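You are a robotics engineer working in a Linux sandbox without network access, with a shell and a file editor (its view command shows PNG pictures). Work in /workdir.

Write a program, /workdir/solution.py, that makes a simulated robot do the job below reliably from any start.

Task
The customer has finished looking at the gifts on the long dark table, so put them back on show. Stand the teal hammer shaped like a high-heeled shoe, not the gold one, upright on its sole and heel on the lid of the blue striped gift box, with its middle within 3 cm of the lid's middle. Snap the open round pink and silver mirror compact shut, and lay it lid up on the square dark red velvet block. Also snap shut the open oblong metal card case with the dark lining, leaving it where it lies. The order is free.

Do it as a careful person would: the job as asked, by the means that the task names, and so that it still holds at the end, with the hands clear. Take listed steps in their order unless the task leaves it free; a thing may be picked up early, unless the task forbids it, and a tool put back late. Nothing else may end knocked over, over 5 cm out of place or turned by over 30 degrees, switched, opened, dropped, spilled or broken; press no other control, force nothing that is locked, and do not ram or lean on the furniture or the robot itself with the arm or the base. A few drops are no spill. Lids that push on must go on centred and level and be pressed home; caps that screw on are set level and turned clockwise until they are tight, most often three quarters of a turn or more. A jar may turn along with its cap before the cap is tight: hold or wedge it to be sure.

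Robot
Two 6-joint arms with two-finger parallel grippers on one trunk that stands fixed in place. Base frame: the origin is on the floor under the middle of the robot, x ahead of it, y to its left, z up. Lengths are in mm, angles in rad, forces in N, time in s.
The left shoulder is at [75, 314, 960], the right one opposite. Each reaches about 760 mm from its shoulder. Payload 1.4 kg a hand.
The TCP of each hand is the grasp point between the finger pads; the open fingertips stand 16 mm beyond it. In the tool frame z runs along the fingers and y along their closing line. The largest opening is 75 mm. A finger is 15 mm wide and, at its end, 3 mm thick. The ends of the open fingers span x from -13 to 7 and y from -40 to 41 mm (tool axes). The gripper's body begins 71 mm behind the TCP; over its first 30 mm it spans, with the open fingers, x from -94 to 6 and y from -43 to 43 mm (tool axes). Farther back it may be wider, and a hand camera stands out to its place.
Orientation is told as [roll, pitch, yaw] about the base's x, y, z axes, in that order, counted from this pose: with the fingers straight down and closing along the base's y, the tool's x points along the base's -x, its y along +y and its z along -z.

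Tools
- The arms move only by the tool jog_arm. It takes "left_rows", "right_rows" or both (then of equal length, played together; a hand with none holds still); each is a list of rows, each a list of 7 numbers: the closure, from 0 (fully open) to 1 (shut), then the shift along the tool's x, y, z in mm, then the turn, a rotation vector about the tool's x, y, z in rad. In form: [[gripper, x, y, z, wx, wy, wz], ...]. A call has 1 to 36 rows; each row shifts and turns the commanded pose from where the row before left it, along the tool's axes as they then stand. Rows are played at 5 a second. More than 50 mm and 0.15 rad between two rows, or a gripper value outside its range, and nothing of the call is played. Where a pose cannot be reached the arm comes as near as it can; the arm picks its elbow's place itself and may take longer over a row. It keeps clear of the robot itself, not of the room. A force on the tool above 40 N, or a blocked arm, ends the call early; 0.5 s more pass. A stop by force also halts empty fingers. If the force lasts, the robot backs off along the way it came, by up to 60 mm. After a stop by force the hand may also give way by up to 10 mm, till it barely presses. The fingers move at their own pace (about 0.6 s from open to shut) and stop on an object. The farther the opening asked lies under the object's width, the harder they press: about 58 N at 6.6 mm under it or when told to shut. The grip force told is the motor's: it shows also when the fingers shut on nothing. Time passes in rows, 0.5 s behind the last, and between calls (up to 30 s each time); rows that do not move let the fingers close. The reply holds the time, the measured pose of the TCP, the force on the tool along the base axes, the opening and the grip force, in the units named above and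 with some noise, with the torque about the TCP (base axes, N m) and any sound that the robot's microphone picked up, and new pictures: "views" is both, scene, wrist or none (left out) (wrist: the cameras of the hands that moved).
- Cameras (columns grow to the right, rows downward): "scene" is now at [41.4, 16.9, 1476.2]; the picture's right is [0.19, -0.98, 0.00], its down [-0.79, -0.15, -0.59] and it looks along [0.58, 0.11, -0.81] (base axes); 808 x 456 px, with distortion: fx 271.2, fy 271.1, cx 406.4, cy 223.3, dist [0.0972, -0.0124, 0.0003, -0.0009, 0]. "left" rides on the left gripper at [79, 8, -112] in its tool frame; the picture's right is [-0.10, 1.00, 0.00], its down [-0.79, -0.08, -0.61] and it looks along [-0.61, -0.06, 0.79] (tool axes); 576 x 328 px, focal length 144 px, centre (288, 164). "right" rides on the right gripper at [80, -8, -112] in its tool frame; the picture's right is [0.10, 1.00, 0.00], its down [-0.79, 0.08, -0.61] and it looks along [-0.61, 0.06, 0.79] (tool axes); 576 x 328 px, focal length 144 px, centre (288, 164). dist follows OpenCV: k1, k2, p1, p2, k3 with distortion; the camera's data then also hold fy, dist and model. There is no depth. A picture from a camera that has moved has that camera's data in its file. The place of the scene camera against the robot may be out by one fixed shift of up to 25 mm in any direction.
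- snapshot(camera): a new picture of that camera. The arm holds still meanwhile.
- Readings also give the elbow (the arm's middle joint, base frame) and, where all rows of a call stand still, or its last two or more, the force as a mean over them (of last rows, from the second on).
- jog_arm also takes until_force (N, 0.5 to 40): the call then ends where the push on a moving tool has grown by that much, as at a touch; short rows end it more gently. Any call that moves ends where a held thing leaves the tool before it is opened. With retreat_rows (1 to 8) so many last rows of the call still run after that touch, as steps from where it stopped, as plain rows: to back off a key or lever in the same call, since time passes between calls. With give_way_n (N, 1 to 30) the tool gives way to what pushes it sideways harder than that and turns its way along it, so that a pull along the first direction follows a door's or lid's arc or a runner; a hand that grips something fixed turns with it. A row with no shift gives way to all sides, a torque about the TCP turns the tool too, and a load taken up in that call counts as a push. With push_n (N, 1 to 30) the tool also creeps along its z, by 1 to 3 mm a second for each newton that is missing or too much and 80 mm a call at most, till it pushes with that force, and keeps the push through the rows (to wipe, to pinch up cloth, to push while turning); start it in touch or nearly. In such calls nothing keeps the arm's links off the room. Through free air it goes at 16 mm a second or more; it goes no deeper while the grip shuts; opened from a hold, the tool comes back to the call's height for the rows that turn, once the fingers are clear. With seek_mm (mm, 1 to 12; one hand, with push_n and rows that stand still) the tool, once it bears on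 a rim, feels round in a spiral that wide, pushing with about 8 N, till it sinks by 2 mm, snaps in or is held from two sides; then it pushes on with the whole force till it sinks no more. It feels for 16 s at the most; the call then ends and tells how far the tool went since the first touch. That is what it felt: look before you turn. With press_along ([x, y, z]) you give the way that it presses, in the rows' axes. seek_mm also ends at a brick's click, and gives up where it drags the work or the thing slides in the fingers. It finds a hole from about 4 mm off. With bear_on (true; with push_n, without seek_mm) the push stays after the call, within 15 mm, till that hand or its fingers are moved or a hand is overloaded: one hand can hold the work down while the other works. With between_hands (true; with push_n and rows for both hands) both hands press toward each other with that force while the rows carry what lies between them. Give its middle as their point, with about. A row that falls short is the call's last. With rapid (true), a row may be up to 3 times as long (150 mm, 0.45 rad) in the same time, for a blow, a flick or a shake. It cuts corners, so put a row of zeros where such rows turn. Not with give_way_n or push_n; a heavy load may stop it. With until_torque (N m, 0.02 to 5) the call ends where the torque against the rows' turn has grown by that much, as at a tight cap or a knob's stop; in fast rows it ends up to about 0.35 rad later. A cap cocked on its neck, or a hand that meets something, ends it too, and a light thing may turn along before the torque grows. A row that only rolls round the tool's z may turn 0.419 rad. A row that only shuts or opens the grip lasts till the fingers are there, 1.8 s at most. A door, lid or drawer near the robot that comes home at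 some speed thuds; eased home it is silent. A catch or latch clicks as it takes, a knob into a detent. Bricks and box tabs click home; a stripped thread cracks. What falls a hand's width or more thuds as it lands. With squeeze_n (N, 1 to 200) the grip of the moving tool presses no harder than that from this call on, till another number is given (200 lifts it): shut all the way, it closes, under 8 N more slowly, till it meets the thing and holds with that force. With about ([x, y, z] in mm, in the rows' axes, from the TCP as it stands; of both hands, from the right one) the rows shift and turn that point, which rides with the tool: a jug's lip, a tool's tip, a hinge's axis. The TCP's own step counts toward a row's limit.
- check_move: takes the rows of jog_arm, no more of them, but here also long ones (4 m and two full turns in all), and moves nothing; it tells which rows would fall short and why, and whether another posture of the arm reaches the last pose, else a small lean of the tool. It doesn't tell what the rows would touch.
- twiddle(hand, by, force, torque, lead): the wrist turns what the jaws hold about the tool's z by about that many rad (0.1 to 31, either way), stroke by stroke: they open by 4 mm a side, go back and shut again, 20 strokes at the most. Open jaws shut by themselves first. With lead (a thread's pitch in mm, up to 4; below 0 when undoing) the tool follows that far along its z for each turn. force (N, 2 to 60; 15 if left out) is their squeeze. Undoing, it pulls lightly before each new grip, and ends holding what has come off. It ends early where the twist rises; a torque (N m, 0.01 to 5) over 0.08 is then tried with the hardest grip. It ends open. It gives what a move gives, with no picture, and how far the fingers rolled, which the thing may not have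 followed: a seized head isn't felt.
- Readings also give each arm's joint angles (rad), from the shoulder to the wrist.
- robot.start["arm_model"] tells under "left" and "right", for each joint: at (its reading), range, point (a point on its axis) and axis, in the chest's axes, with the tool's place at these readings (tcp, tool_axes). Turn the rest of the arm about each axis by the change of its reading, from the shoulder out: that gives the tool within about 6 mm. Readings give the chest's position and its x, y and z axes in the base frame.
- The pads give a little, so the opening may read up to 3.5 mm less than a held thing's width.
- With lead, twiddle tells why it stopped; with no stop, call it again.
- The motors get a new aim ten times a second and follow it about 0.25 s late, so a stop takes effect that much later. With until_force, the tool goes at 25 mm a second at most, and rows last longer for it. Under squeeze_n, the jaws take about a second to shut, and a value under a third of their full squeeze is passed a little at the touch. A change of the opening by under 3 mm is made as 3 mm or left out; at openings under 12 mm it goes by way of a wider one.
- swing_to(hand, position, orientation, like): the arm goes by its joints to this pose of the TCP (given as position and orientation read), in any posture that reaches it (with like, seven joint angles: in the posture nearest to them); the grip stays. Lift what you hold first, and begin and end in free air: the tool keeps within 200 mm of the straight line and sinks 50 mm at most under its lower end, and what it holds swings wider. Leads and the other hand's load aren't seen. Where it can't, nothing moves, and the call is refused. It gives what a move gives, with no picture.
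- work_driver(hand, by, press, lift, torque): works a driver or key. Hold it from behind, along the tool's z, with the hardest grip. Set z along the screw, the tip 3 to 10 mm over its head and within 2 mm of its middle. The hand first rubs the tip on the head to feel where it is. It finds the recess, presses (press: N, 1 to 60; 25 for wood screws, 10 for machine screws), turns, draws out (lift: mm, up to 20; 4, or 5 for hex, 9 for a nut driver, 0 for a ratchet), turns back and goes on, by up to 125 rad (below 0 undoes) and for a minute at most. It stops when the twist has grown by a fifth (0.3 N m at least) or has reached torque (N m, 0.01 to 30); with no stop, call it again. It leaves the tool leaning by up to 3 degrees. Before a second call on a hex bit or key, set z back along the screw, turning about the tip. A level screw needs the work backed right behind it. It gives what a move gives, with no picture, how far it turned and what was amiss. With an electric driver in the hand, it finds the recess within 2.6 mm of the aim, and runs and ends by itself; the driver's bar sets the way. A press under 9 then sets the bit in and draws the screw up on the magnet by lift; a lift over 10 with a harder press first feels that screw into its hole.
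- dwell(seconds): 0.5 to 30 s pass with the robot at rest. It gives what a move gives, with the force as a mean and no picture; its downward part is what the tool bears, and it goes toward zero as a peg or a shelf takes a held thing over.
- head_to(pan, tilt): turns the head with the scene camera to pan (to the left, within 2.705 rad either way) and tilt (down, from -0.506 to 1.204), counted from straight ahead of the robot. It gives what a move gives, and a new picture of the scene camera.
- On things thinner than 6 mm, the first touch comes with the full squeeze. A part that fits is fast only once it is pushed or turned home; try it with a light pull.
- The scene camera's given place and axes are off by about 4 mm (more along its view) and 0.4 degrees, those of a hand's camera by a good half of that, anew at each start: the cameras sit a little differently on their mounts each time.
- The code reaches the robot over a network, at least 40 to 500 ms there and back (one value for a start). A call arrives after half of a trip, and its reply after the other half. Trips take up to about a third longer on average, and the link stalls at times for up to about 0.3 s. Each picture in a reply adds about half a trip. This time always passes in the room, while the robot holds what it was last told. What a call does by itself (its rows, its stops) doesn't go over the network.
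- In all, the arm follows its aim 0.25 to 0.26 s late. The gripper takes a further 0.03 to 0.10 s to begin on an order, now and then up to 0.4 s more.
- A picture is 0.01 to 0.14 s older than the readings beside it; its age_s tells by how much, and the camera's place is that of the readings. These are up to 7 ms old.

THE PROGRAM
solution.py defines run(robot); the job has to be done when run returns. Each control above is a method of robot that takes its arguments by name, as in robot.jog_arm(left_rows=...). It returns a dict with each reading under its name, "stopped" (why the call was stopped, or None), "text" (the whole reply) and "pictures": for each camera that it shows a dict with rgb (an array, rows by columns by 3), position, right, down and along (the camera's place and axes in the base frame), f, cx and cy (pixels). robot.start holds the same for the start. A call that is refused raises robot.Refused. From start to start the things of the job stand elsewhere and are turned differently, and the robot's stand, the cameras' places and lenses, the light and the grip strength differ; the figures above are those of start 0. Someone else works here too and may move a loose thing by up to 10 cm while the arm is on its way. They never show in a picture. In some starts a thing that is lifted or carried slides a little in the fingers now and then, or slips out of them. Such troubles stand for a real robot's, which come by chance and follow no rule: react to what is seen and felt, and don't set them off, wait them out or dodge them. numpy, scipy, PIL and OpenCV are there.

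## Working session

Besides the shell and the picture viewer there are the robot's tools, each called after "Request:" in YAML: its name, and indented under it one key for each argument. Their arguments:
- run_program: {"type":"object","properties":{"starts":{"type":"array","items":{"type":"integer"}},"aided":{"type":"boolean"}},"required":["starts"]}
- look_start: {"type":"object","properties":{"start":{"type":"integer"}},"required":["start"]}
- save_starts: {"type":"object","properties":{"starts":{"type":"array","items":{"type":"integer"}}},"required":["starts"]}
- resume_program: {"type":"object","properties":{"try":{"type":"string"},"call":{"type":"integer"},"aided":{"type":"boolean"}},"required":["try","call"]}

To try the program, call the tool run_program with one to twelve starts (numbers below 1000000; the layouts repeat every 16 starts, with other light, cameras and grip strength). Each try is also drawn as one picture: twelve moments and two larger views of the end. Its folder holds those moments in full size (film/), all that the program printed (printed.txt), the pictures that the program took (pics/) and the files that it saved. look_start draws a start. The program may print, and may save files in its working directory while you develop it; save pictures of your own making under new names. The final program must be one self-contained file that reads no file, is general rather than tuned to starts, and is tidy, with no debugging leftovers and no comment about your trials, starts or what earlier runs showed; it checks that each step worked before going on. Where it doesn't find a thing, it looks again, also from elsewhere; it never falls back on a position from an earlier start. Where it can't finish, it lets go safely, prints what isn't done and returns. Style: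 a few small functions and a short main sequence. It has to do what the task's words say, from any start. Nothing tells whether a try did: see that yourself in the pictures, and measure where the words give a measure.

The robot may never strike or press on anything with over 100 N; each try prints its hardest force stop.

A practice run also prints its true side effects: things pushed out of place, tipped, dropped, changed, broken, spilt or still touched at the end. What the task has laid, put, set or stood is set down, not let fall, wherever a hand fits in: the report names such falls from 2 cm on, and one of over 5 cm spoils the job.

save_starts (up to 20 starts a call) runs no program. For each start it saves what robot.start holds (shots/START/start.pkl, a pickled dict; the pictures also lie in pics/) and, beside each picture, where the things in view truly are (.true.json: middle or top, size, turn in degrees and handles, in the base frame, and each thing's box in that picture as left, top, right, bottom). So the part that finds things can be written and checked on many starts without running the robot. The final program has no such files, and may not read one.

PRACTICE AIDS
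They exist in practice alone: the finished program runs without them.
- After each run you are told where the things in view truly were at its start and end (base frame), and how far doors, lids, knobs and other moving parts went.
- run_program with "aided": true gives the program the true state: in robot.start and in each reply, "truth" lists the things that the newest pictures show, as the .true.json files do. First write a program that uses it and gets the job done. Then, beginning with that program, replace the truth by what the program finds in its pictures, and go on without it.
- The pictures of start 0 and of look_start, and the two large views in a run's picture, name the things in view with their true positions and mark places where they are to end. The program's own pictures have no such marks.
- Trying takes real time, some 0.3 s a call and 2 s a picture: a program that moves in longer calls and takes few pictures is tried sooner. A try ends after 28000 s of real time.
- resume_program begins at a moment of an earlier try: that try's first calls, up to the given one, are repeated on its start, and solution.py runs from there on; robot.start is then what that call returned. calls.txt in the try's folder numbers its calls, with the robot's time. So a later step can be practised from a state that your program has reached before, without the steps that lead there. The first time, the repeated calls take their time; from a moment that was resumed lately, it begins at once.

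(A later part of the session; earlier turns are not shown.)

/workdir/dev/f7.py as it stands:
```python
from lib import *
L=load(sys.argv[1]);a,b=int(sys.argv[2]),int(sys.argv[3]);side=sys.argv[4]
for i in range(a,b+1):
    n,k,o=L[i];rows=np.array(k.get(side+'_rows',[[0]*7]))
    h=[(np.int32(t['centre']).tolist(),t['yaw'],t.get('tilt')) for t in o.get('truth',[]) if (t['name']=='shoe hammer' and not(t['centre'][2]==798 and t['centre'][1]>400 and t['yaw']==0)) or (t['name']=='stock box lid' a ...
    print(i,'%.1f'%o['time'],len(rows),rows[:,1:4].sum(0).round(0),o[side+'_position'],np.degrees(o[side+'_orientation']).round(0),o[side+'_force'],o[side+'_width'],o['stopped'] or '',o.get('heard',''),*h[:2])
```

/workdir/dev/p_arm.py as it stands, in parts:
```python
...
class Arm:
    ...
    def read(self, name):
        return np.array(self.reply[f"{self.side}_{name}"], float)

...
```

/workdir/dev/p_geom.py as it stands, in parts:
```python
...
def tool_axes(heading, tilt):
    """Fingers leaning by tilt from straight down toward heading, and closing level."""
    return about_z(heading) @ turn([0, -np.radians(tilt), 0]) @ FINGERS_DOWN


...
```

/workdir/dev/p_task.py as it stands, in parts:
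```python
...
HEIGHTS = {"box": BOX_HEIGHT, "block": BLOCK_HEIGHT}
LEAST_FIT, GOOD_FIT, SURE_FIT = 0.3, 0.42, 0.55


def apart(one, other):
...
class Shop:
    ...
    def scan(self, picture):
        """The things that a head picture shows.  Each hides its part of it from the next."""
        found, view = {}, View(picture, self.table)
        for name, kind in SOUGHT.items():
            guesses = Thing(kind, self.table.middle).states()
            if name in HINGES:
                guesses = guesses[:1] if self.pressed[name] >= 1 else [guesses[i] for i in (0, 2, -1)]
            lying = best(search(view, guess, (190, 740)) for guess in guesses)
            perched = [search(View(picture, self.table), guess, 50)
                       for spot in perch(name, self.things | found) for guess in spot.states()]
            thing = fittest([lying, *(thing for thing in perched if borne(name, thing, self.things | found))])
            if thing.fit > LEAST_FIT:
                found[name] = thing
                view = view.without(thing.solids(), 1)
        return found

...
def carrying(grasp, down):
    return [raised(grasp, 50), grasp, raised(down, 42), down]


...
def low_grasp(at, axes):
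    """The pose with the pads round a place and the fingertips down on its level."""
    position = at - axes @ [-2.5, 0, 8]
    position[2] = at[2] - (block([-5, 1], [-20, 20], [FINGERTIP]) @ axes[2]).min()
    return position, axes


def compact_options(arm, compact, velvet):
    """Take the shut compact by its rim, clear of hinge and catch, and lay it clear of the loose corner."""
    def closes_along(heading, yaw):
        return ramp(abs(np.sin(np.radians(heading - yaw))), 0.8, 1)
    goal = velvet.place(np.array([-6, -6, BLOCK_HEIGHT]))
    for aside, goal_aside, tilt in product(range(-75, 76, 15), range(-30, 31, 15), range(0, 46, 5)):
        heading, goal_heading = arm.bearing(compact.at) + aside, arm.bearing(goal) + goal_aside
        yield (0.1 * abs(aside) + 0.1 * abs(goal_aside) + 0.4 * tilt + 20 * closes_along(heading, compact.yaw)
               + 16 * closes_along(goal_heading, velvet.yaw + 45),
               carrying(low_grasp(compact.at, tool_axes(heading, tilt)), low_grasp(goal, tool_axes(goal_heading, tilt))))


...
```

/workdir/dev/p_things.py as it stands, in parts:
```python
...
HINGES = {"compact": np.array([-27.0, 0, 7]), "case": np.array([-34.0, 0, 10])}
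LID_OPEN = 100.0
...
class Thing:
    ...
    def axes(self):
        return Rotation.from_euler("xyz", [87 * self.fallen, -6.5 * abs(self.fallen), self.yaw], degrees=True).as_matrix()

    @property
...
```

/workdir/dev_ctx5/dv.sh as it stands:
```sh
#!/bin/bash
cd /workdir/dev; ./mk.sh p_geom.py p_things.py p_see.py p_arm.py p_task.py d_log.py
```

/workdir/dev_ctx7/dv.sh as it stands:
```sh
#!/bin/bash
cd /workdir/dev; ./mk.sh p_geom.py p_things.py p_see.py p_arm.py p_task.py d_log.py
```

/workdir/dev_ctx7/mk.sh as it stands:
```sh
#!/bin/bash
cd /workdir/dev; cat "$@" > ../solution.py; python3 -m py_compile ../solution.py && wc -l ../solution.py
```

```bash
cd /workdir/dev; python3 f7.py 038_start407 285 306 left | cut -c1-190 | sed -n '2p;12,22p';  awk '/tipped/{f=1} f' ../runs/038_start405/trace.txt | grep -v -E 'Setback|check|survey [^t]' | cut -c1-110 | grep -E 'tipped|TROUBLE|plan.*h.*h' 
```

```text
286 696.0 1 [0. 0. 0.] [548.8, 211.1, 957.8] [  4. -28. -15.] [-2.2, -0.1, -1.4] 74.9   ([572, 216, 871], 51.0, 0) ([590, 202, 823], -90.0, 0)
296 744.4 1 [0. 0. 0.] [543.4, 185.9, 885.8] [  9. -48.  42.] [-4.9, 2.7, -1.0] 58.0   ([572, 216, 871], 51.0, 0) ([590, 202, 823], -90.0, 0)
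297 745.9 2 [-1. -2. -1.] [545.7, 184.7, 888.4] [  8. -49.  42.] [-5.4, 4.3, -0.2] 58.0   ([572, 216, 871], 51.0, 0) ([590, 202, 823], -90.0, 0)
298 747.6 2 [0. 0. 0.] [545.8, 184.6, 888.6] [  8. -49.  42.] [-5.4, 3.5, 0.2] 28.9   ([572, 216, 871], 51.0, 0) ([590, 202, 823], -90.0, 0)
299 748.9 3 [-16.   2. -14.] [539.7, 185.1, 897.7] [ 10. -47.  41.] [-5.6, 3.9, -3.6] 28.9   ([565, 216, 878], 51.0, 2) ([590, 202, 823], -90.0, 0)
300 750.0 2 [-10.  -3.  -5.] [543.3, 183.2, 902.8] [  9. -47.  42.] [-4.9, 2.8, -4.3] 28.9   ([569, 214, 883], 51.0, 2) ([590, 202, 823], -90.0, 0)
301 751.0 2 [-5. -0. -2.] [544.2, 183.5, 903.8] [  9. -47.  42.] [-2.8, 2.4, -4.8] 28.9   ([570, 214, 884], 51.0, 1) ([590, 202, 823], -90.0, 0)
302 752.1 2 [-4.  0. -2.] [545.3, 183.3, 904.4] [  8. -48.  42.] [0.3, -0.3, -4.5] 28.9   ([571, 213, 885], 51.0, 1) ([590, 202, 823], -90.0, 0)
303 753.2 2 [-4.  1. -2.] [545.2, 184.0, 906.4] [  9. -48.  42.] [6.1, -4.6, -3.7] 28.9   ([571, 215, 887], 51.0, 1) ([590, 202, 823], -90.0, 0)
304 756.1 7 [-60.   8. -53.] [549.8, 185.9, 990.9] [  6. -51.  45.] [0.3, -1.0, 0.6] 0.0 stopped in row 5 (left hand): the held thing left the tool; the commanded pose is now the measured on
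305 757.7 7 [-35.   4. -60.] [538.6, 175.5, 1028.9] [  5. -50.  45.] [5.4, -2.7, 0.5] 0.0   ([446, 257, 791], 137.0, 72) ([605, 205, 823], -91.0, 0)
306 759.2 2 [0. 0. 0.] [538.4, 175.4, 1029.3] [  6. -51.  45.] [2.3, -0.9, 2.3] 74.6   ([446, 257, 791], 137.0, 72) ([605, 205, 823], -91.0, 0)
159 tipped -1
168 plan [525. 354. 814.] h25 t54 [617. 203. 887.] h-55 t54
188 tipped 1
196 plan [553. 423. 814.] h-34 t54 [616. 202. 887.] h-56 t54
220 tipped -1
231 plan [545. 357. 814.] h42 t54 [617. 203. 887.] h-56 t54
250 tipped -1
269 TROUBLE it is out of reach
272 plan [608. 384. 779.] h175 t-27 [646. 179. 866.] h-25 t40
318 plan [520. 356. 778.] h125 t-32 [647. 180. 867.] h-25 t38
```

```bash
cd /workdir/dev; python3 - <<'E'
s=open('p_things.py').read()
s=s.replace('''        return Rotation.from_euler("xyz", [87 * self.fallen, -6.5 * abs(self.fallen), self.yaw], degrees=True).as_matrix()
''','''        angles = 87 * self.fallen, -6.5 * abs(self.fallen), self.yaw
        return Rotation.from_euler("xyz", angles, degrees=True).as_matrix()
''')
open('p_things.py','w').write(s)
s=open('p_task.py').read()
s=s.replace('''            if name in HINGES:
                guesses = guesses[:1] if self.pressed[name] >= 1 else [guesses[i] for i in (0, 2, -1)]
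''','''            lids = (0,) if self.pressed.get(name, 1) >= 1 else FAR_LID_ANGLES
''')
s=s.replace('''for guess in guesses)
            perched''','''for guess in guesses if guess.lid in lids)
            perched''')
s=s.replace('''LEAST_FIT, GOOD_FIT, SURE_FIT = 0.3, 0.42, 0.55
''','''LEAST_FIT, GOOD_FIT, SURE_FIT = 0.3, 0.42, 0.55
FAR_LID_ANGLES = (0.0, 55.0, LID_OPEN)      # what can be told apart from the head
''')
s=s.replace('''        yield (0.1 * abs(aside) + 0.1 * abs(goal_aside) + 0.4 * tilt + 20 * closes_along(heading, compact.yaw)
               + 16 * closes_along(goal_heading, velvet.yaw + 45),
               carrying(low_grasp(compact.at, tool_axes(heading, tilt)), low_grasp(goal, tool_axes(goal_heading, tilt))))
''','''        grasp, down = low_grasp(compact.at, tool_axes(heading, tilt)), low_grasp(goal, tool_axes(goal_heading, tilt))
        yield (0.1 * abs(aside) + 0.1 * abs(goal_aside) + 0.4 * tilt + 20 * closes_along(heading, compact.yaw)
               + 16 * closes_along(goal_heading, velvet.yaw + 45), carrying(grasp, down))
''')
open('p_task.py','w').write(s)
E
./mk.sh p_geom.py p_things.py p_see.py p_arm.py p_task.py; awk 'length>120{print FILENAME": "FNR": "$0}' ../solution.py; python3 -m pyflakes ../solution.py 2>&1 | head; grep -n -i -E 'start [0-9]|trial|debug|earlier run|open\(|pickle|truth' ../solution.py; sed -n '/    def scan/,/return found/p' p_task.py
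```

```text
1199 ../solution.py
python3.13: No module named pyflakes
    def scan(self, picture):
        """The things that a head picture shows.  Each hides its part of it from the next."""
        found, view = {}, View(picture, self.table)
        for name, kind in SOUGHT.items():
            guesses = Thing(kind, self.table.middle).states()
            lids = (0,) if self.pressed.get(name, 1) >= 1 else FAR_LID_ANGLES
            lying = best(search(view, guess, (190, 740)) for guess in guesses if guess.lid in lids)
            perched = [search(View(picture, self.table), guess, 50)
                       for spot in perch(name, self.things | found) for guess in spot.states()]
            thing = fittest([lying, *(thing for thing in perched if borne(name, thing, self.things | found))])
            if thing.fit > LEAST_FIT:
                found[name] = thing
                view = view.without(thing.solids(), 1)
        return found
```

```bash
cd /workdir; rm -rf dev_ctx9; mkdir dev_ctx9; cp dev/p_geom.py dev/p_things.py dev/p_see.py dev/p_arm.py dev/p_task.py dev_ctx9/; cp solution.py dev_ctx9/solution_039.py
```

```text
(no output)
```

Request:
run_program:
  starts: [524,525,526,527,528,529,530,531,532,533,534,535]

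```text
start 524: the program ran to its end; ended at 363 s after 166 calls; force stops 0; side effects: none; picture: runs/039_start524/film.png
truly, at the start (base frame, mm): shoe hammer middle [522.0, 268.0, 798.0], turned 0.0 degrees; stock box lid middle [590.0, 89.0, 823.0], turned -90.0 degrees; pink mirror compact lid middle [380.0, -253.0, 793.0], turned to 100.1 degrees (shut 0.0, open 115.0); mirror compact middle [415.0, -247.0, 763.0], turned 99.0 degrees; velvet plinth middle [461.0, -116.0, 775.0], turned 11.0 degrees; teal card case lid middle [430.0, 132.0, 803.0], turned to 100.0 degrees (shut 0.0, open 115.0); velvet corner middle [486.0, -80.0, 791.0], turned to 14.0 degrees (shut 0.0, open 26.0); shoe hammer middle [555.0, 459.0, 798.0], turned 0.0 degrees; card case middle [430.0, 89.0, 765.0], turned -90.0 degrees; stock box lid middle [550.0, -476.0, 815.0], turned -89.0 degrees
truly, at the end (base frame, mm): shoe hammer middle [594.0, 88.0, 871.0], turned -56.0 degrees; stock box lid middle [590.0, 89.0, 823.0], turned -90.0 degrees; pink mirror compact lid middle [455.0, -124.0, 800.0], turned to -0.0 degrees (shut 0.0, open 115.0); mirror compact middle [455.0, -124.0, 793.0], turned 116.0 degrees; velvet plinth middle [461.0, -116.0, 775.0], turned 11.0 degrees; teal card case lid middle [430.0, 89.0, 773.0], turned to -0.0 degrees (shut 0.0, open 115.0); order pad middle [470.0, 776.0, 766.0], turned -86.0 degrees; shoe hammer middle [555.0, 459.0, 798.0], turned 0.0 degrees
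truly, parts that move: pink mirror compact lid turns from 0 (shut) to 115 (open) degrees: 100.1 at the start, -0 to 100.1 on the way, -0 at the end; teal card case lid turns from 0 (shut) to 115 (open) degrees: 100 at the start, -0 to 100 on the way, -0 at the end; velvet corner turns from 0 (shut) to 26 (open) degrees: 14 at the start, 14 to 14 on the way, 14 at the end; brass tack slides from 0 (shut) to 9 (open) mm: 0 at the start, 0 to 0 on the way, 0 at the end

start 525: the program ran to its end; ended at 2164 s after 275 calls; force stops 0; side effects: compact on the floor; picture: runs/039_start525/film.png
truly, at the start (base frame, mm): shoe hammer middle [573.0, 205.0, 798.0], turned 0.0 degrees; stock box lid middle [723.0, 80.0, 823.0], turned -90.0 degrees; pink mirror compact lid middle [629.0, -27.0, 793.0], turned to 100.1 degrees (shut 0.0, open 115.0); mirror compact middle [594.0, -30.0, 763.0], turned -85.0 degrees; velvet plinth middle [698.0, -154.0, 775.0], turned 101.0 degrees; teal card case lid middle [563.0, 123.0, 803.0], turned to 100.0 degrees (shut 0.0, open 115.0); velvet corner middle [662.0, -130.0, 791.0], turned to 14.0 degrees (shut 0.0, open 26.0); card case middle [563.0, 80.0, 765.0], turned -90.0 degrees
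truly, at the end (base frame, mm): shoe hammer middle [727.0, 84.0, 871.0], turned -51.0 degrees; stock box lid middle [723.0, 80.0, 823.0], turned -90.0 degrees; pink mirror compact lid middle [443.0, 14.0, 23.0], turned to 28.9 degrees (shut 0.0, open 115.0); mirror compact middle [442.0, 10.0, 3.0], turned -17.0 degrees; velvet plinth middle [698.0, -154.0, 775.0], turned 101.0 degrees; teal card case lid middle [565.0, 78.0, 773.0], turned to -0.0 degrees (shut 0.0, open 115.0)
truly, parts that move: pink mirror compact lid turns from 0 (shut) to 115 (open) degrees: 100.1 at the start, 28.9 to 115 on the way, 28.9 at the end; teal card case lid turns from 0 (shut) to 115 (open) degrees: 100 at the start, -0 to 100 on the way, -0 at the end; velvet corner turns from 0 (shut) to 26 (open) degrees: 14 at the start, 14 to 14 on the way, 14 at the end; brass tack slides from 0 (shut) to 9 (open) mm: 0 at the start, 0 to 0 on the way, 0 at the end
Setback with the compact: the catch doesn't click.
Setback with the compact: the catch doesn't click.
Setback with the compact: the compact can't be made out.
Setback with the compact: there is no sign of the compact.
Setback with the compact: there is no sign of the compact.
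Setback with the compact: there is no sign of the compact.
Setback with the compact: there is no sign of the compact.
Setback with the compact: there is no sign of the compact.
Setback with the compact: there is no sign of the compact.
Setback with the compact: there is no sign of the compact.
Not done: shutting the compact.
Setback with the compact: there is no sign of the compact.
Setback with the compact: the compact can't be made out.
Setback with the compact: there is no sign of the compact.
Setback with the compact: there is no sign of the compact.
Setback with the compact: there is no sign of the compact.
Setback with the compact: there is no sign of the compact.
Setback with the compact: there is no sign of the compact.
Setback with the compact: there is no sign of the compact.
Setback with the compact: the compact isn't where it was.
Setback with the compact: there is no sign of the compact.
Not done: laying the compact on the velvet block.

start 526: the program ran to its end; ended at 422 s after 190 calls; force stops 0; side effects: none; picture: runs/039_start526/film.png
truly, at the start (base frame, mm): shoe hammer middle [618.0, 253.0, 798.0], turned 0.0 degrees; stock box lid middle [590.0, 91.0, 823.0], turned -90.0 degrees; pink mirror compact lid middle [465.0, -46.0, 793.0], turned to 100.1 degrees (shut 0.0, open 115.0); mirror compact middle [463.0, -11.0, 763.0], turned -177.0 degrees; velvet plinth middle [586.0, -113.0, 775.0], turned -167.0 degrees; teal card case lid middle [430.0, 134.0, 803.0], turned to 100.0 degrees (shut 0.0, open 115.0); shoe hammer middle [555.0, 461.0, 798.0], turned 0.0 degrees; card case middle [430.0, 91.0, 765.0], turned -90.0 degrees; velvet corner middle [563.0, -150.0, 791.0], turned to 14.0 degrees (shut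 0.0, open 26.0); order pad middle [470.0, 776.0, 766.0], turned -86.0 degrees; stock box middle [590.0, 91.0, 794.0], turned -90.0 degrees
truly, at the end (base frame, mm): shoe hammer middle [597.0, 84.0, 871.0], turned -55.0 degrees; stock box lid middle [590.0, 91.0, 823.0], turned -90.0 degrees; pink mirror compact lid middle [595.0, -106.0, 800.0], turned to -0.0 degrees (shut 0.0, open 115.0); mirror compact middle [595.0, -106.0, 793.0], turned 155.0 degrees; velvet plinth middle [586.0, -113.0, 775.0], turned -167.0 degrees; teal card case lid middle [430.0, 91.0, 773.0], turned to -0.0 degrees (shut 0.0, open 115.0); order pad middle [470.0, 776.0, 766.0], turned -86.0 degrees
truly, parts that move: pink mirror compact lid turns from 0 (shut) to 115 (open) degrees: 100.1 at the start, -0 to 100.1 on the way, -0 at the end; teal card case lid turns from 0 (shut) to 115 (open) degrees: 100 at the start, -0 to 100 on the way, -0 at the end; velvet corner turns from 0 (shut) to 26 (open) degrees: 14 at the start, 14 to 14 on the way, 14 at the end; brass tack slides from 0 (shut) to 9 (open) mm: 0 at the start, 0 to 0 on the way, 0 at the end
Setback with the hammer: the hammer isn't where it was.

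start 527: the program ran to its end; ended at 370 s after 190 calls; force stops 0; side effects: none; picture: runs/039_start527/film.png
truly, at the start (base frame, mm): shoe hammer middle [454.0, 485.0, 798.0], turned 0.0 degrees; stock box lid middle [540.0, 201.0, 823.0], turned -90.0 degrees; pink mirror compact lid middle [441.0, 35.0, 793.0], turned to 100.1 degrees (shut 0.0, open 115.0); mirror compact middle [465.0, 10.0, 763.0], turned 44.0 degrees; velvet plinth middle [627.0, 36.0, 775.0], turned 40.0 degrees; teal card case lid middle [380.0, 244.0, 803.0], turned to 100.0 degrees (shut 0.0, open 115.0); card case middle [380.0, 201.0, 765.0], turned -90.0 degrees; shoe hammer middle [505.0, 571.0, 798.0], turned 0.0 degrees; stock box middle [540.0, 201.0, 794.0], turned -90.0 degrees; order pad middle [420.0, 776.0, 766.0], turned -86.0 degrees; velvet corner middle [631.0, 79.0, 791.0], turned to 14.0 degrees (shut 0.0, open 26.0)
truly, at the end (base frame, mm): shoe hammer middle [550.0, 194.0, 871.0], turned -65.0 degrees; stock box lid middle [540.0, 200.0, 823.0], turned -90.0 degrees; pink mirror compact lid middle [636.0, 30.0, 800.0], turned to -0.0 degrees (shut 0.0, open 115.0); mirror compact middle [636.0, 31.0, 793.0], turned 66.0 degrees; velvet plinth middle [627.0, 36.0, 775.0], turned 40.0 degrees; teal card case lid middle [380.0, 201.0, 773.0], turned to -0.0 degrees (shut 0.0, open 115.0); shoe hammer middle [505.0, 571.0, 798.0], turned 0.0 degrees; order pad middle [420.0, 776.0, 766.0], turned -86.0 degrees; stock box lid middle [500.0, -476.0, 815.0], turned -89.0 degrees; stock box middle [500.0, -476.0, 790.0], turned -89.0 degrees
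truly, parts that move: pink mirror compact lid turns from 0 (shut) to 115 (open) degrees: 100.1 at the start, -0 to 100.1 on the way, -0 at the end; teal card case lid turns from 0 (shut) to 115 (open) degrees: 100 at the start, -0 to 100 on the way, -0 at the end; velvet corner turns from 0 (shut) to 26 (open) degrees: 14 at the start, 13.9 to 14 on the way, 13.9 at the end; brass tack slides from 0 (shut) to 9 (open) mm: 0 at the start, 0 to 0 on the way, 0 at the end
Setback with the compact: it slipped out of the fingers.

start 528: the program ran to its end; ended at 377 s after 180 calls; force stops 0; side effects: none; picture: runs/039_start528/film.png
truly, at the start (base frame, mm): shoe hammer middle [522.0, 503.0, 798.0], turned 0.0 degrees; stock box lid middle [540.0, 202.0, 823.0], turned -90.0 degrees; pink mirror compact lid middle [453.0, -72.0, 793.0], turned to 100.1 degrees (shut 0.0, open 115.0); mirror compact middle [442.0, -105.0, 763.0], turned -19.0 degrees; velvet plinth middle [601.0, -16.0, 775.0], turned -152.0 degrees; teal card case lid middle [380.0, 245.0, 803.0], turned to 100.0 degrees (shut 0.0, open 115.0); card case middle [380.0, 202.0, 765.0], turned -90.0 degrees; stock box middle [540.0, 202.0, 794.0], turned -90.0 degrees; velvet corner middle [589.0, -58.0, 791.0], turned to 14.0 degrees (shut 0.0, open 26.0); shoe hammer middle [505.0, 572.0, 798.0], turned 0.0 degrees
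truly, at the end (base frame, mm): shoe hammer middle [548.0, 200.0, 871.0], turned -64.0 degrees; stock box lid middle [541.0, 201.0, 823.0], turned -90.0 degrees; pink mirror compact lid middle [604.0, -9.0, 800.0], turned to -0.0 degrees (shut 0.0, open 115.0); mirror compact middle [604.0, -9.0, 793.0], turned -15.0 degrees; velvet plinth middle [601.0, -16.0, 775.0], turned -152.0 degrees; teal card case lid middle [381.0, 201.0, 773.0], turned to -0.0 degrees (shut 0.0, open 115.0); shoe hammer middle [505.0, 572.0, 798.0], turned 0.0 degrees; order pad middle [420.0, 726.0, 766.0], turned -86.0 degrees; stock box lid middle [500.0, -526.0, 815.0], turned -89.0 degrees; stock box middle [500.0, -526.0, 790.0], turned -89.0 degrees
truly, parts that move: pink mirror compact lid turns from 0 (shut) to 115 (open) degrees: 100.1 at the start, -0 to 100.1 on the way, -0 at the end; teal card case lid turns from 0 (shut) to 115 (open) degrees: 100 at the start, -0 to 100 on the way, -0 at the end; velvet corner turns from 0 (shut) to 26 (open) degrees: 14 at the start, 14 to 14 on the way, 14 at the end; brass tack slides from 0 (shut) to 9 (open) mm: 0 at the start, 0 to 0 on the way, 0 at the end

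start 529: the program ran to its end; ended at 420 s after 185 calls; force stops 0; side effects: none; picture: runs/039_start529/film.png
truly, at the start (base frame, mm): shoe hammer middle [414.0, 474.0, 798.0], turned 0.0 degrees; stock box lid middle [540.0, 183.0, 823.0], turned -90.0 degrees; pink mirror compact lid middle [438.0, -18.0, 793.0], turned to 100.1 degrees (shut 0.0, open 115.0); mirror compact middle [429.0, -52.0, 763.0], turned -14.0 degrees; velvet plinth middle [541.0, -115.0, 775.0], turned -160.0 degrees; teal card case lid middle [380.0, 226.0, 803.0], turned to 100.0 degrees (shut 0.0, open 115.0); card case middle [380.0, 183.0, 765.0], turned -90.0 degrees; velvet corner middle [523.0, -154.0, 791.0], turned to 14.0 degrees (shut 0.0, open 26.0); stock box middle [540.0, 183.0, 794.0], turned -90.0 degrees
truly, at the end (base frame, mm): shoe hammer middle [543.0, 174.0, 871.0], turned -65.0 degrees; stock box lid middle [541.0, 183.0, 823.0], turned -90.0 degrees; pink mirror compact lid middle [543.0, -111.0, 800.0], turned to -0.0 degrees (shut 0.0, open 115.0); mirror compact middle [543.0, -111.0, 793.0], turned -23.0 degrees; velvet plinth middle [541.0, -115.0, 775.0], turned -160.0 degrees; teal card case lid middle [380.0, 183.0, 773.0], turned to -0.0 degrees (shut 0.0, open 115.0); order pad middle [420.0, 726.0, 766.0], turned -86.0 degrees; shoe hammer middle [505.0, 553.0, 798.0], turned 0.0 degrees; stock box lid middle [500.0, -526.0, 815.0], turned -89.0 degrees; stock box middle [500.0, -526.0, 790.0], turned -89.0 degrees
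truly, parts that move: pink mirror compact lid turns from 0 (shut) to 115 (open) degrees: 100.1 at the start, -0 to 100.1 on the way, -0 at the end; teal card case lid turns from 0 (shut) to 115 (open) degrees: 100 at the start, -0 to 100 on the way, -0 at the end; velvet corner turns from 0 (shut) to 26 (open) degrees: 14 at the start, 14 to 14 on the way, 14 at the end; brass tack slides from 0 (shut) to 9 (open) mm: 0 at the start, 0 to 0 on the way, 0 at the end
Setback with the hammer: the hammer isn't where it was.

start 530: the program ran to its end; ended at 350 s after 166 calls; force stops 0; side effects: none; picture: runs/039_start530/film.png
truly, at the start (base frame, mm): shoe hammer middle [572.0, 263.0, 798.0], turned 0.0 degrees; stock box lid middle [612.0, 80.0, 823.0], turned -90.0 degrees; pink mirror compact lid middle [396.0, -294.0, 793.0], turned to 100.1 degrees (shut 0.0, open 115.0); mirror compact middle [426.0, -276.0, 763.0], turned 120.0 degrees; velvet plinth middle [593.0, -186.0, 775.0], turned 154.0 degrees; teal card case lid middle [452.0, 123.0, 803.0], turned to 100.0 degrees (shut 0.0, open 115.0); shoe hammer middle [577.0, 450.0, 798.0], turned 0.0 degrees; velvet corner middle [552.0, -200.0, 791.0], turned to 14.0 degrees (shut 0.0, open 26.0); card case middle [452.0, 80.0, 765.0], turned -90.0 degrees; order pad middle [420.0, 726.0, 766.0], turned -86.0 degrees; stock box middle [612.0, 80.0, 794.0], turned -90.0 degrees
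truly, at the end (base frame, mm): shoe hammer middle [621.0, 72.0, 871.0], turned -55.0 degrees; stock box lid middle [612.0, 80.0, 823.0], turned -90.0 degrees; pink mirror compact lid middle [606.0, -184.0, 800.0], turned to -0.0 degrees (shut 0.0, open 115.0); mirror compact middle [605.0, -184.0, 793.0], turned 130.0 degrees; velvet plinth middle [593.0, -186.0, 775.0], turned 154.0 degrees; teal card case lid middle [452.0, 79.0, 773.0], turned to -0.0 degrees (shut 0.0, open 115.0); order pad middle [420.0, 726.0, 766.0], turned -86.0 degrees; stock box lid middle [500.0, -526.0, 815.0], turned -89.0 degrees; stock box middle [500.0, -526.0, 790.0], turned -89.0 degrees
truly, parts that move: pink mirror compact lid turns from 0 (shut) to 115 (open) degrees: 100.1 at the start, -0 to 100.1 on the way, -0 at the end; teal card case lid turns from 0 (shut) to 115 (open) degrees: 100 at the start, -0 to 100 on the way, -0 at the end; velvet corner turns from 0 (shut) to 26 (open) degrees: 14 at the start, 13.9 to 14 on the way, 13.9 at the end; brass tack slides from 0 (shut) to 9 (open) mm: 0 at the start, 0 to 0 on the way, 0 at the end

start 531: the program ran to its end; ended at 372 s after 178 calls; force stops 0; side effects: none; picture: runs/039_start531/film.png
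truly, at the start (base frame, mm): shoe hammer middle [686.0, 121.0, 798.0], turned 0.0 degrees; stock box lid middle [640.0, -66.0, 823.0], turned -90.0 degrees; pink mirror compact lid middle [546.0, -389.0, 793.0], turned to 100.1 degrees (shut 0.0, open 115.0); mirror compact middle [513.0, -378.0, 763.0], turned -107.0 degrees; velvet plinth middle [714.0, -361.0, 775.0], turned 146.0 degrees; teal card case lid middle [480.0, -23.0, 803.0], turned to 100.0 degrees (shut 0.0, open 115.0); shoe hammer middle [605.0, 304.0, 798.0], turned 0.0 degrees; card case middle [480.0, -66.0, 765.0], turned -90.0 degrees; stock box lid middle [600.0, -526.0, 815.0], turned -89.0 degrees; velvet corner middle [671.0, -369.0, 791.0], turned to 14.0 degrees (shut 0.0, open 26.0)
truly, at the end (base frame, mm): shoe hammer middle [653.0, -72.0, 871.0], turned -55.0 degrees; stock box lid middle [640.0, -66.0, 823.0], turned -90.0 degrees; pink mirror compact lid middle [721.0, -360.0, 800.0], turned to -0.0 degrees (shut 0.0, open 115.0); mirror compact middle [721.0, -360.0, 793.0], turned -72.0 degrees; velvet plinth middle [714.0, -361.0, 775.0], turned 146.0 degrees; teal card case lid middle [480.0, -68.0, 773.0], turned to -0.0 degrees (shut 0.0, open 115.0)
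truly, parts that move: pink mirror compact lid turns from 0 (shut) to 115 (open) degrees: 100.1 at the start, -0 to 100.1 on the way, -0 at the end; teal card case lid turns from 0 (shut) to 115 (open) degrees: 100 at the start, -0 to 100 on the way, -0 at the end; velvet corner turns from 0 (shut) to 26 (open) degrees: 14 at the start, 13.9 to 14 on the way, 13.9 at the end; brass tack slides from 0 (shut) to 9 (open) mm: 0 at the start, 0 to 0 on the way, 0 at the end

start 532: the program ran to its end; ended at 412 s after 171 calls; force stops 0; side effects: none; picture: runs/039_start532/film.png
truly, at the start (base frame, mm): shoe hammer middle [688.0, 261.0, 798.0], turned 0.0 degrees; stock box lid middle [660.0, 80.0, 823.0], turned -90.0 degrees; pink mirror compact lid middle [431.0, -142.0, 793.0], turned to 100.1 degrees (shut 0.0, open 115.0); mirror compact middle [421.0, -109.0, 763.0], turned -163.0 degrees; velvet plinth middle [639.0, -123.0, 775.0], turned 58.0 degrees; teal card case lid middle [500.0, 123.0, 803.0], turned to 100.0 degrees (shut 0.0, open 115.0); card case middle [500.0, 80.0, 765.0], turned -90.0 degrees; shoe hammer middle [625.0, 450.0, 798.0], turned 0.0 degrees; velvet corner middle [629.0, -81.0, 791.0], turned to 14.0 degrees (shut 0.0, open 26.0); order pad middle [470.0, 726.0, 766.0], turned -86.0 degrees
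truly, at the end (base frame, mm): shoe hammer middle [665.0, 81.0, 871.0], turned -56.0 degrees; stock box lid middle [660.0, 80.0, 823.0], turned -90.0 degrees; pink mirror compact lid middle [639.0, -136.0, 800.0], turned to -0.0 degrees (shut 0.0, open 115.0); mirror compact middle [639.0, -136.0, 793.0], turned -99.0 degrees; velvet plinth middle [638.0, -123.0, 775.0], turned 58.0 degrees; teal card case lid middle [500.0, 79.0, 773.0], turned to -0.0 degrees (shut 0.0, open 115.0); order pad middle [470.0, 726.0, 766.0], turned -86.0 degrees; stock box lid middle [550.0, -526.0, 815.0], turned -89.0 degrees
truly, parts that move: pink mirror compact lid turns from 0 (shut) to 115 (open) degrees: 100.1 at the start, -0 to 100.1 on the way, -0 at the end; teal card case lid turns from 0 (shut) to 115 (open) degrees: 100 at the start, -0 to 100 on the way, -0 at the end; velvet corner turns from 0 (shut) to 26 (open) degrees: 14 at the start, 13.9 to 14 on the way, 13.9 at the end

start 533: the program ran to its end; ended at 393 s after 173 calls; force stops 0; side effects: none; picture: runs/039_start533/film.png
truly, at the start (base frame, mm): shoe hammer middle [586.0, 410.0, 798.0], turned 0.0 degrees; stock box lid middle [640.0, 162.0, 823.0], turned -90.0 degrees; pink mirror compact lid middle [490.0, -167.0, 793.0], turned to 100.1 degrees (shut 0.0, open 115.0); mirror compact middle [485.0, -201.0, 763.0], turned -9.0 degrees; velvet plinth middle [670.0, -131.0, 775.0], turned 95.0 degrees; teal card case lid middle [480.0, 205.0, 803.0], turned to 100.0 degrees (shut 0.0, open 115.0); shoe hammer middle [605.0, 532.0, 798.0], turned 0.0 degrees; velvet corner middle [636.0, -103.0, 791.0], turned to 14.0 degrees (shut 0.0, open 26.0); card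 case middle [480.0, 162.0, 765.0], turned -90.0 degrees; order pad middle [520.0, 726.0, 766.0], turned -86.0 degrees
truly, at the end (base frame, mm): shoe hammer middle [653.0, 149.0, 871.0], turned -56.0 degrees; stock box lid middle [640.0, 162.0, 823.0], turned -90.0 degrees; pink mirror compact lid middle [678.0, -137.0, 800.0], turned to -0.0 degrees (shut 0.0, open 115.0); mirror compact middle [678.0, -137.0, 793.0], turned -32.0 degrees; velvet plinth middle [670.0, -131.0, 775.0], turned 95.0 degrees; teal card case lid middle [481.0, 160.0, 773.0], turned to -0.0 degrees (shut 0.0, open 115.0)
truly, parts that move: pink mirror compact lid turns from 0 (shut) to 115 (open) degrees: 100.1 at the start, -0 to 100.1 on the way, -0 at the end; teal card case lid turns from 0 (shut) to 115 (open) degrees: 100 at the start, -0 to 100 on the way, -0 at the end; velvet corner turns from 0 (shut) to 26 (open) degrees: 14 at the start, 14 to 14 on the way, 14 at the end; brass tack slides from 0 (shut) to 9 (open) mm: 0 at the start, 0 to 0 on the way, 0 at the end

start 534: the program ran to its end; ended at 461 s after 208 calls; force stops 0; side effects: none; picture: runs/039_start534/film.png
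truly, at the start (base frame, mm): shoe hammer middle [457.0, 230.0, 798.0], turned 0.0 degrees; stock box lid middle [627.0, 80.0, 823.0], turned -90.0 degrees; pink mirror compact lid middle [552.0, -77.0, 793.0], turned to 100.1 degrees (shut 0.0, open 115.0); mirror compact middle [527.0, -101.0, 763.0], turned -46.0 degrees; velvet plinth middle [648.0, -266.0, 775.0], turned -18.0 degrees; teal card case lid middle [467.0, 123.0, 803.0], turned to 100.0 degrees (shut 0.0, open 115.0); shoe hammer middle [592.0, 450.0, 798.0], turned 0.0 degrees; card case middle [467.0, 80.0, 765.0], turned -90.0 degrees; order pad middle [470.0, 726.0, 766.0], turned -86.0 degrees
truly, at the end (base frame, mm): shoe hammer middle [633.0, 74.0, 871.0], turned -55.0 degrees; stock box lid middle [628.0, 80.0, 823.0], turned -90.0 degrees; pink mirror compact lid middle [648.0, -273.0, 800.0], turned to -0.0 degrees (shut 0.0, open 115.0); mirror compact middle [648.0, -273.0, 793.0], turned -83.0 degrees; velvet plinth middle [648.0, -266.0, 775.0], turned -18.0 degrees; teal card case lid middle [467.0, 80.0, 773.0], turned to -0.0 degrees (shut 0.0, open 115.0); order pad middle [470.0, 726.0, 766.0], turned -86.0 degrees; stock box lid middle [550.0, -526.0, 815.0], turned -89.0 degrees
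truly, parts that move: pink mirror compact lid turns from 0 (shut) to 115 (open) degrees: 100.1 at the start, -0 to 100.1 on the way, -0 at the end; teal card case lid turns from 0 (shut) to 115 (open) degrees: 100 at the start, -0 to 100 on the way, -0 at the end; velvet corner turns from 0 (shut) to 26 (open) degrees: 14 at the start, 14 to 14 on the way, 14 at the end; brass tack slides from 0 (shut) to 9 (open) mm: 0 at the start, 0 to 0 on the way, 0 at the end
Setback with the compact: it slipped out of the fingers.
Setback with the compact: the compact isn't where it was.

start 535: the program ran to its end; ended at 420 s after 174 calls; force stops 0; side effects: none; picture: runs/039_start535/film.png
truly, at the start (base frame, mm): shoe hammer middle [594.0, 478.0, 798.0], turned 0.0 degrees; stock box lid middle [590.0, 202.0, 823.0], turned -90.0 degrees; pink mirror compact lid middle [465.0, -21.0, 793.0], turned to 100.1 degrees (shut 0.0, open 115.0); mirror compact middle [434.0, -4.0, 763.0], turned -119.0 degrees; velvet plinth middle [684.0, -126.0, 775.0], turned -169.0 degrees; teal card case lid middle [430.0, 245.0, 803.0], turned to 100.0 degrees (shut 0.0, open 115.0); shoe hammer middle [555.0, 572.0, 798.0], turned 0.0 degrees; card case middle [430.0, 202.0, 765.0], turned -90.0 degrees; order pad middle [470.0, 776.0, 766.0], turned -86.0 degrees; stock box middle [590.0, 202.0, 794.0], turned -90.0 degrees
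truly, at the end (base frame, mm): shoe hammer middle [598.0, 193.0, 871.0], turned -55.0 degrees; stock box lid middle [591.0, 202.0, 823.0], turned -90.0 degrees; pink mirror compact lid middle [689.0, -121.0, 800.0], turned to -0.0 degrees (shut 0.0, open 115.0); velvet plinth middle [684.0, -126.0, 775.0], turned -169.0 degrees; teal card case lid middle [430.0, 202.0, 773.0], turned to -0.0 degrees (shut 0.0, open 115.0); shoe hammer middle [555.0, 572.0, 798.0], turned 0.0 degrees; order pad middle [470.0, 776.0, 766.0], turned -86.0 degrees
truly, parts that move: pink mirror compact lid turns from 0 (shut) to 115 (open) degrees: 100.1 at the start, -0 to 100.1 on the way, -0 at the end; teal card case lid turns from 0 (shut) to 115 (open) degrees: 100 at the start, -0 to 100 on the way, -0 at the end; velvet corner turns from 0 (shut) to 26 (open) degrees: 14 at the start, 13.9 to 14 on the way, 13.9 at the end; brass tack slides from 0 (shut) to 9 (open) mm: 0 at the start, 0 to 0 on the way, 0 at the end
```

View /workdir/runs/039_start525/film.png

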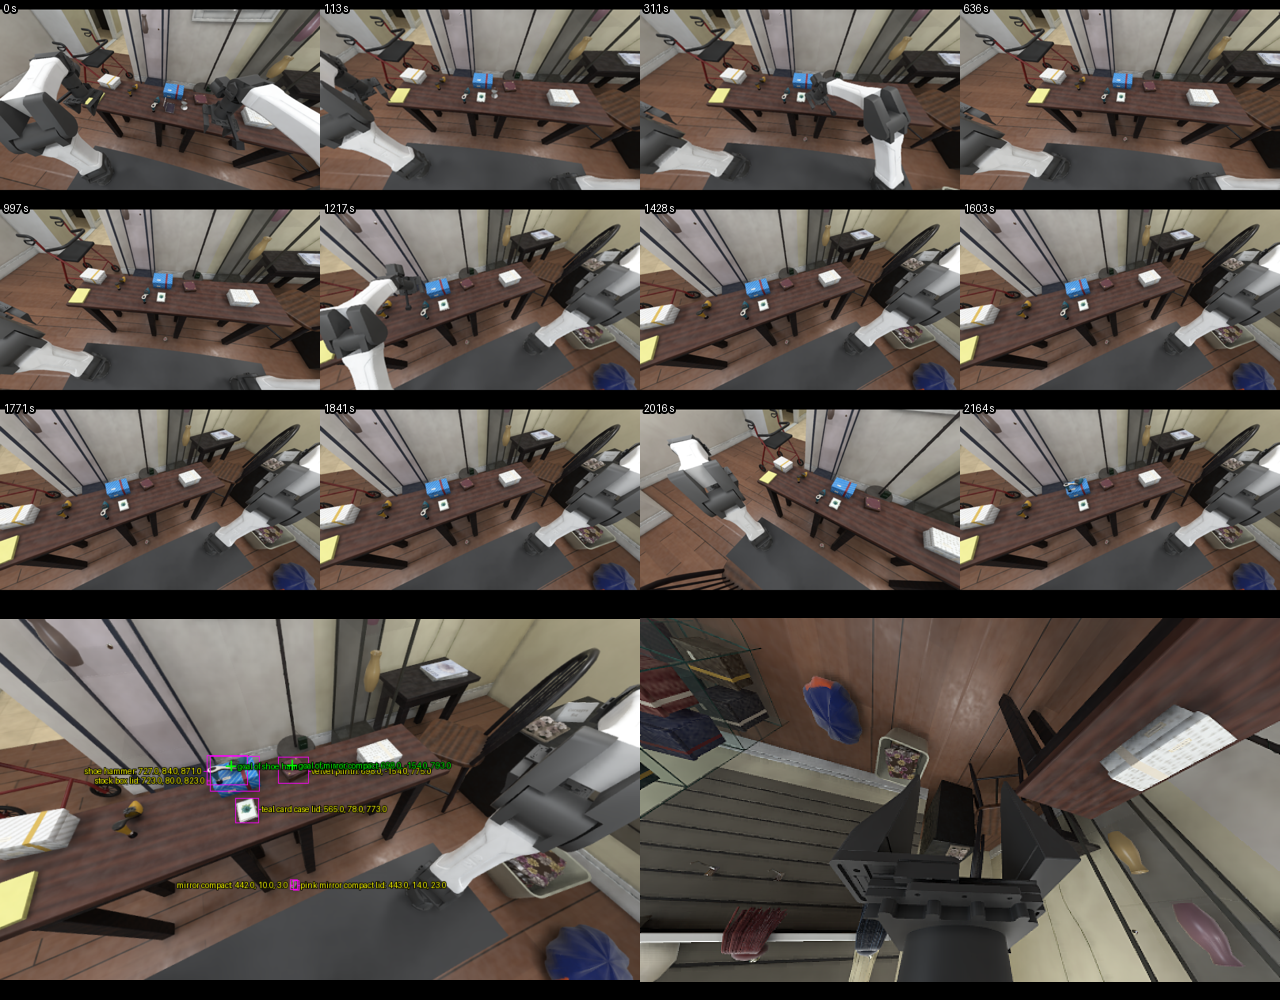

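```bash
cd /workdir/runs/039_start525; ls pics | grep png | head -30 | tr '\n' ' '; sed -n '28,32p;44,48p' calls.txt | cut -c1-200
```

```text
000_left.png 000_right.png 000_scene.png 007_scene.png 013_left.png 018_left.png 023_left.png 047_left.png 056_right.png 061_right.png 069_right.png 093_right.png 097_right.png 100_right.png 107_right.png 132_right.png 137_right.png 142_right.png 146_right.png 153_scene.png 154_scene.png 155_scene.png 156_scene.png 157_scene.png 158_scene.png 159_scene.png 160_scene.png 161_scene.png 162_scene.png 163_scene.png 28 88.8 s jog_arm
29 89.8 s jog_arm
30 90.8 s jog_arm
31 91.8 s jog_arm
32 92.8 s jog_arm
44 130.1 s jog_arm
45 137.1 s jog_arm
46 138.2 s jog_arm
47 139.2 s jog_arm
48 139.9 s jog_arm
```

```bash
cd /workdir/runs/039_start525/pics; python3 - <<'E'
import cv2,numpy as np
ims=[]
for n in (56,61,69,93,97,100,107,132):
    im=cv2.imread('%03d_right.png'%n)[0:250,130:450]; cv2.putText(im,str(n),(5,20),0,0.7,(0,255,255),2); ims.append(im)
cv2.imwrite('/workdir/v/a.png',np.vstack([np.hstack(ims[:4]),np.hstack(ims[4:])]))
E
cat 056_right.json | head -c 600
```

```text
{"position": [427.2, -134.1, 931.4], "right": [-0.5065, 0.8606, -0.053], "down": [0.3054, 0.2365, 0.9224], "along": [0.8063, 0.451, -0.3827], "f": 144.2, "cx": 288.0, "cy": 164.0, "age_s": 0.024}
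```

View /workdir/v/a.png

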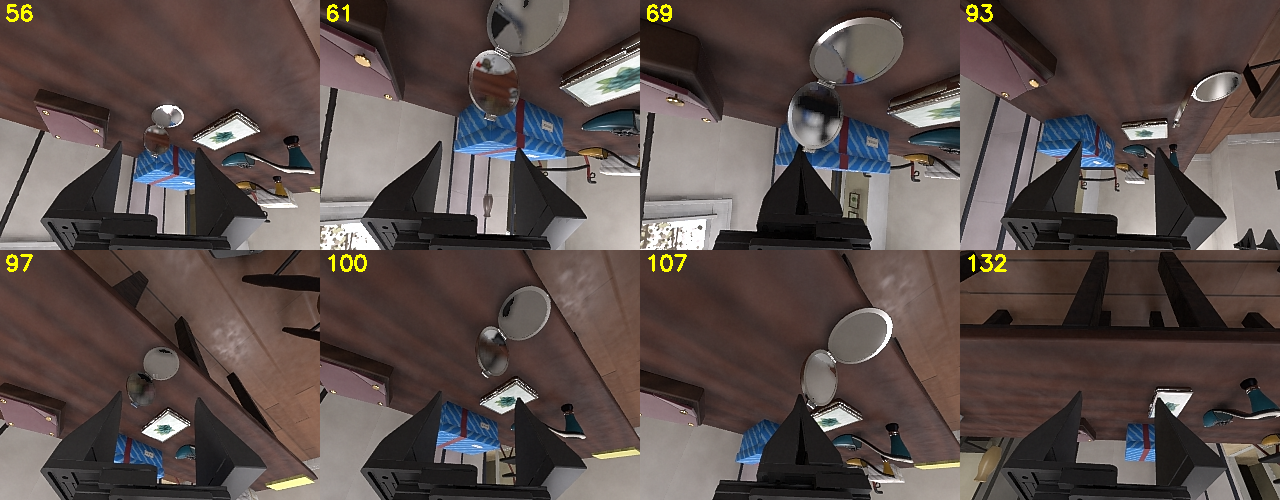

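```bash
cd /workdir/dev; ./dv.sh; cat sl.py | head -30; cat sl2.py | head -40
```

```text
1248 ../solution.py
import db;from lib import *
S=load_parts('p_geom','p_things')
for r in [x for p in sys.argv[1:] for x in db.runs(p)]:
    if not os.path.exists(f'../runs/{r}/log.pkl'): continue
    L=load(r);TL=truth_log(L)
    for i,(n,k,o) in enumerate(L):
        if 'left the tool' in str(o.get('stopped')):
            side='left' if 'left_rows' in k else 'right'
            j=i-1
            while L[j-1][2][side+'_width']<56 and L[j-1][2][side+'_finger_force']>5: j-=1
            P=np.array([x[2][side+'_position'] for x in L[j:i+1]]);w=L[j][2][side+'_width']
            name='shoe hammer' if w<40 else 'mirror compact'
            e=[(t['centre'],t.get('yaw')) for t in TL[min(i+4,len(L)-1)] if t['name']==name][0]
            print(r,i,name,'rise %.0f side %.0f t %.1f'%(P[-1,2]-P[0,2],np.linalg.norm((P[-1]-P[0])[:2]),o['time']-L[j][2]['time']),'rows',len(k[side+'_rows']),o['stopped'][:18],'tcp',P[-1].round(),'->',e)
import db;from lib import *
from scipy.spatial.transform import Rotation as Rot
for r in [x for p in sys.argv[1:] for x in db.runs(p)]:
    L=load(r);cur=None;segs=[]
    for i,(n,k,o) in enumerate(L):
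        side='left' if 'left_rows' in k else 'right'
        if side+'_rows' not in k: continue
        w=o[side+'_width'];p=np.array(o[side+'_position'])
        R=Rot.from_euler('xyz',o[side+'_orientation']).as_matrix()@np.diag([-1,1,-1])
        h=[t for t in o.get('truth',[]) if t['name'] in('shoe hammer','mirror compact') and np.linalg.norm(t['centre']-p)<60]
        if o[side+'_finger_force']>15 and w>15 and h:
            if cur is None: cur=[];segs.append((h[0]['name'],i,cur))
            cur.append(np.r_[(h[0]['centre']-p)@R,h[0].get('tilt',0),w])
        elif o[side+'_finger_force']<15 or w<15:
            if cur is not None and w<15: cur.append(cur[-1]*np.nan)
            cur=None
    for nm,i,c in segs:
        c=np.array(c);lost=np.isnan(c[-1,0]);c=c[~np.isnan(c[:,0])]
        print(r,nm[:6],i,len(c),'LOST' if lost else '    ',np.round(c[-1]-c[0]).astype(int),'maxtilt',c[:,3].max())
```

Request:
run_program:
  starts: [525]
  aided: true

```text
start 525: the program ran to its end; ended at 346 s after 169 calls; force stops 0; side effects: none; picture: runs/040_start525/film.png
truly, at the start (base frame, mm): shoe hammer middle [573.0, 205.0, 798.0], turned 0.0 degrees; stock box lid middle [723.0, 80.0, 823.0], turned -90.0 degrees; pink mirror compact lid middle [629.0, -27.0, 793.0], turned to 100.1 degrees (shut 0.0, open 115.0); mirror compact middle [594.0, -30.0, 763.0], turned -85.0 degrees; velvet plinth middle [698.0, -154.0, 775.0], turned 101.0 degrees; teal card case lid middle [563.0, 123.0, 803.0], turned to 100.0 degrees (shut 0.0, open 115.0); velvet corner middle [662.0, -130.0, 791.0], turned to 14.0 degrees (shut 0.0, open 26.0); card case middle [563.0, 80.0, 765.0], turned -90.0 degrees
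truly, at the end (base frame, mm): shoe hammer middle [727.0, 83.0, 871.0], turned -51.0 degrees; stock box lid middle [723.0, 80.0, 823.0], turned -90.0 degrees; pink mirror compact lid middle [698.0, -161.0, 800.0], turned to -0.0 degrees (shut 0.0, open 115.0); mirror compact middle [698.0, -161.0, 793.0], turned -100.0 degrees; velvet plinth middle [698.0, -154.0, 775.0], turned 101.0 degrees; teal card case lid middle [565.0, 78.0, 773.0], turned to -0.0 degrees (shut 0.0, open 115.0)
truly, parts that move: pink mirror compact lid turns from 0 (shut) to 115 (open) degrees: 100.1 at the start, -0 to 100.9 on the way, -0 at the end; teal card case lid turns from 0 (shut) to 115 (open) degrees: 100 at the start, -0 to 100 on the way, -0 at the end; velvet corner turns from 0 (shut) to 26 (open) degrees: 14 at the start, 13.9 to 14 on the way, 13.9 at the end; brass tack slides from 0 (shut) to 9 (open) mm: 0 at the start, 0 to 0 on the way, 0 at the end
```

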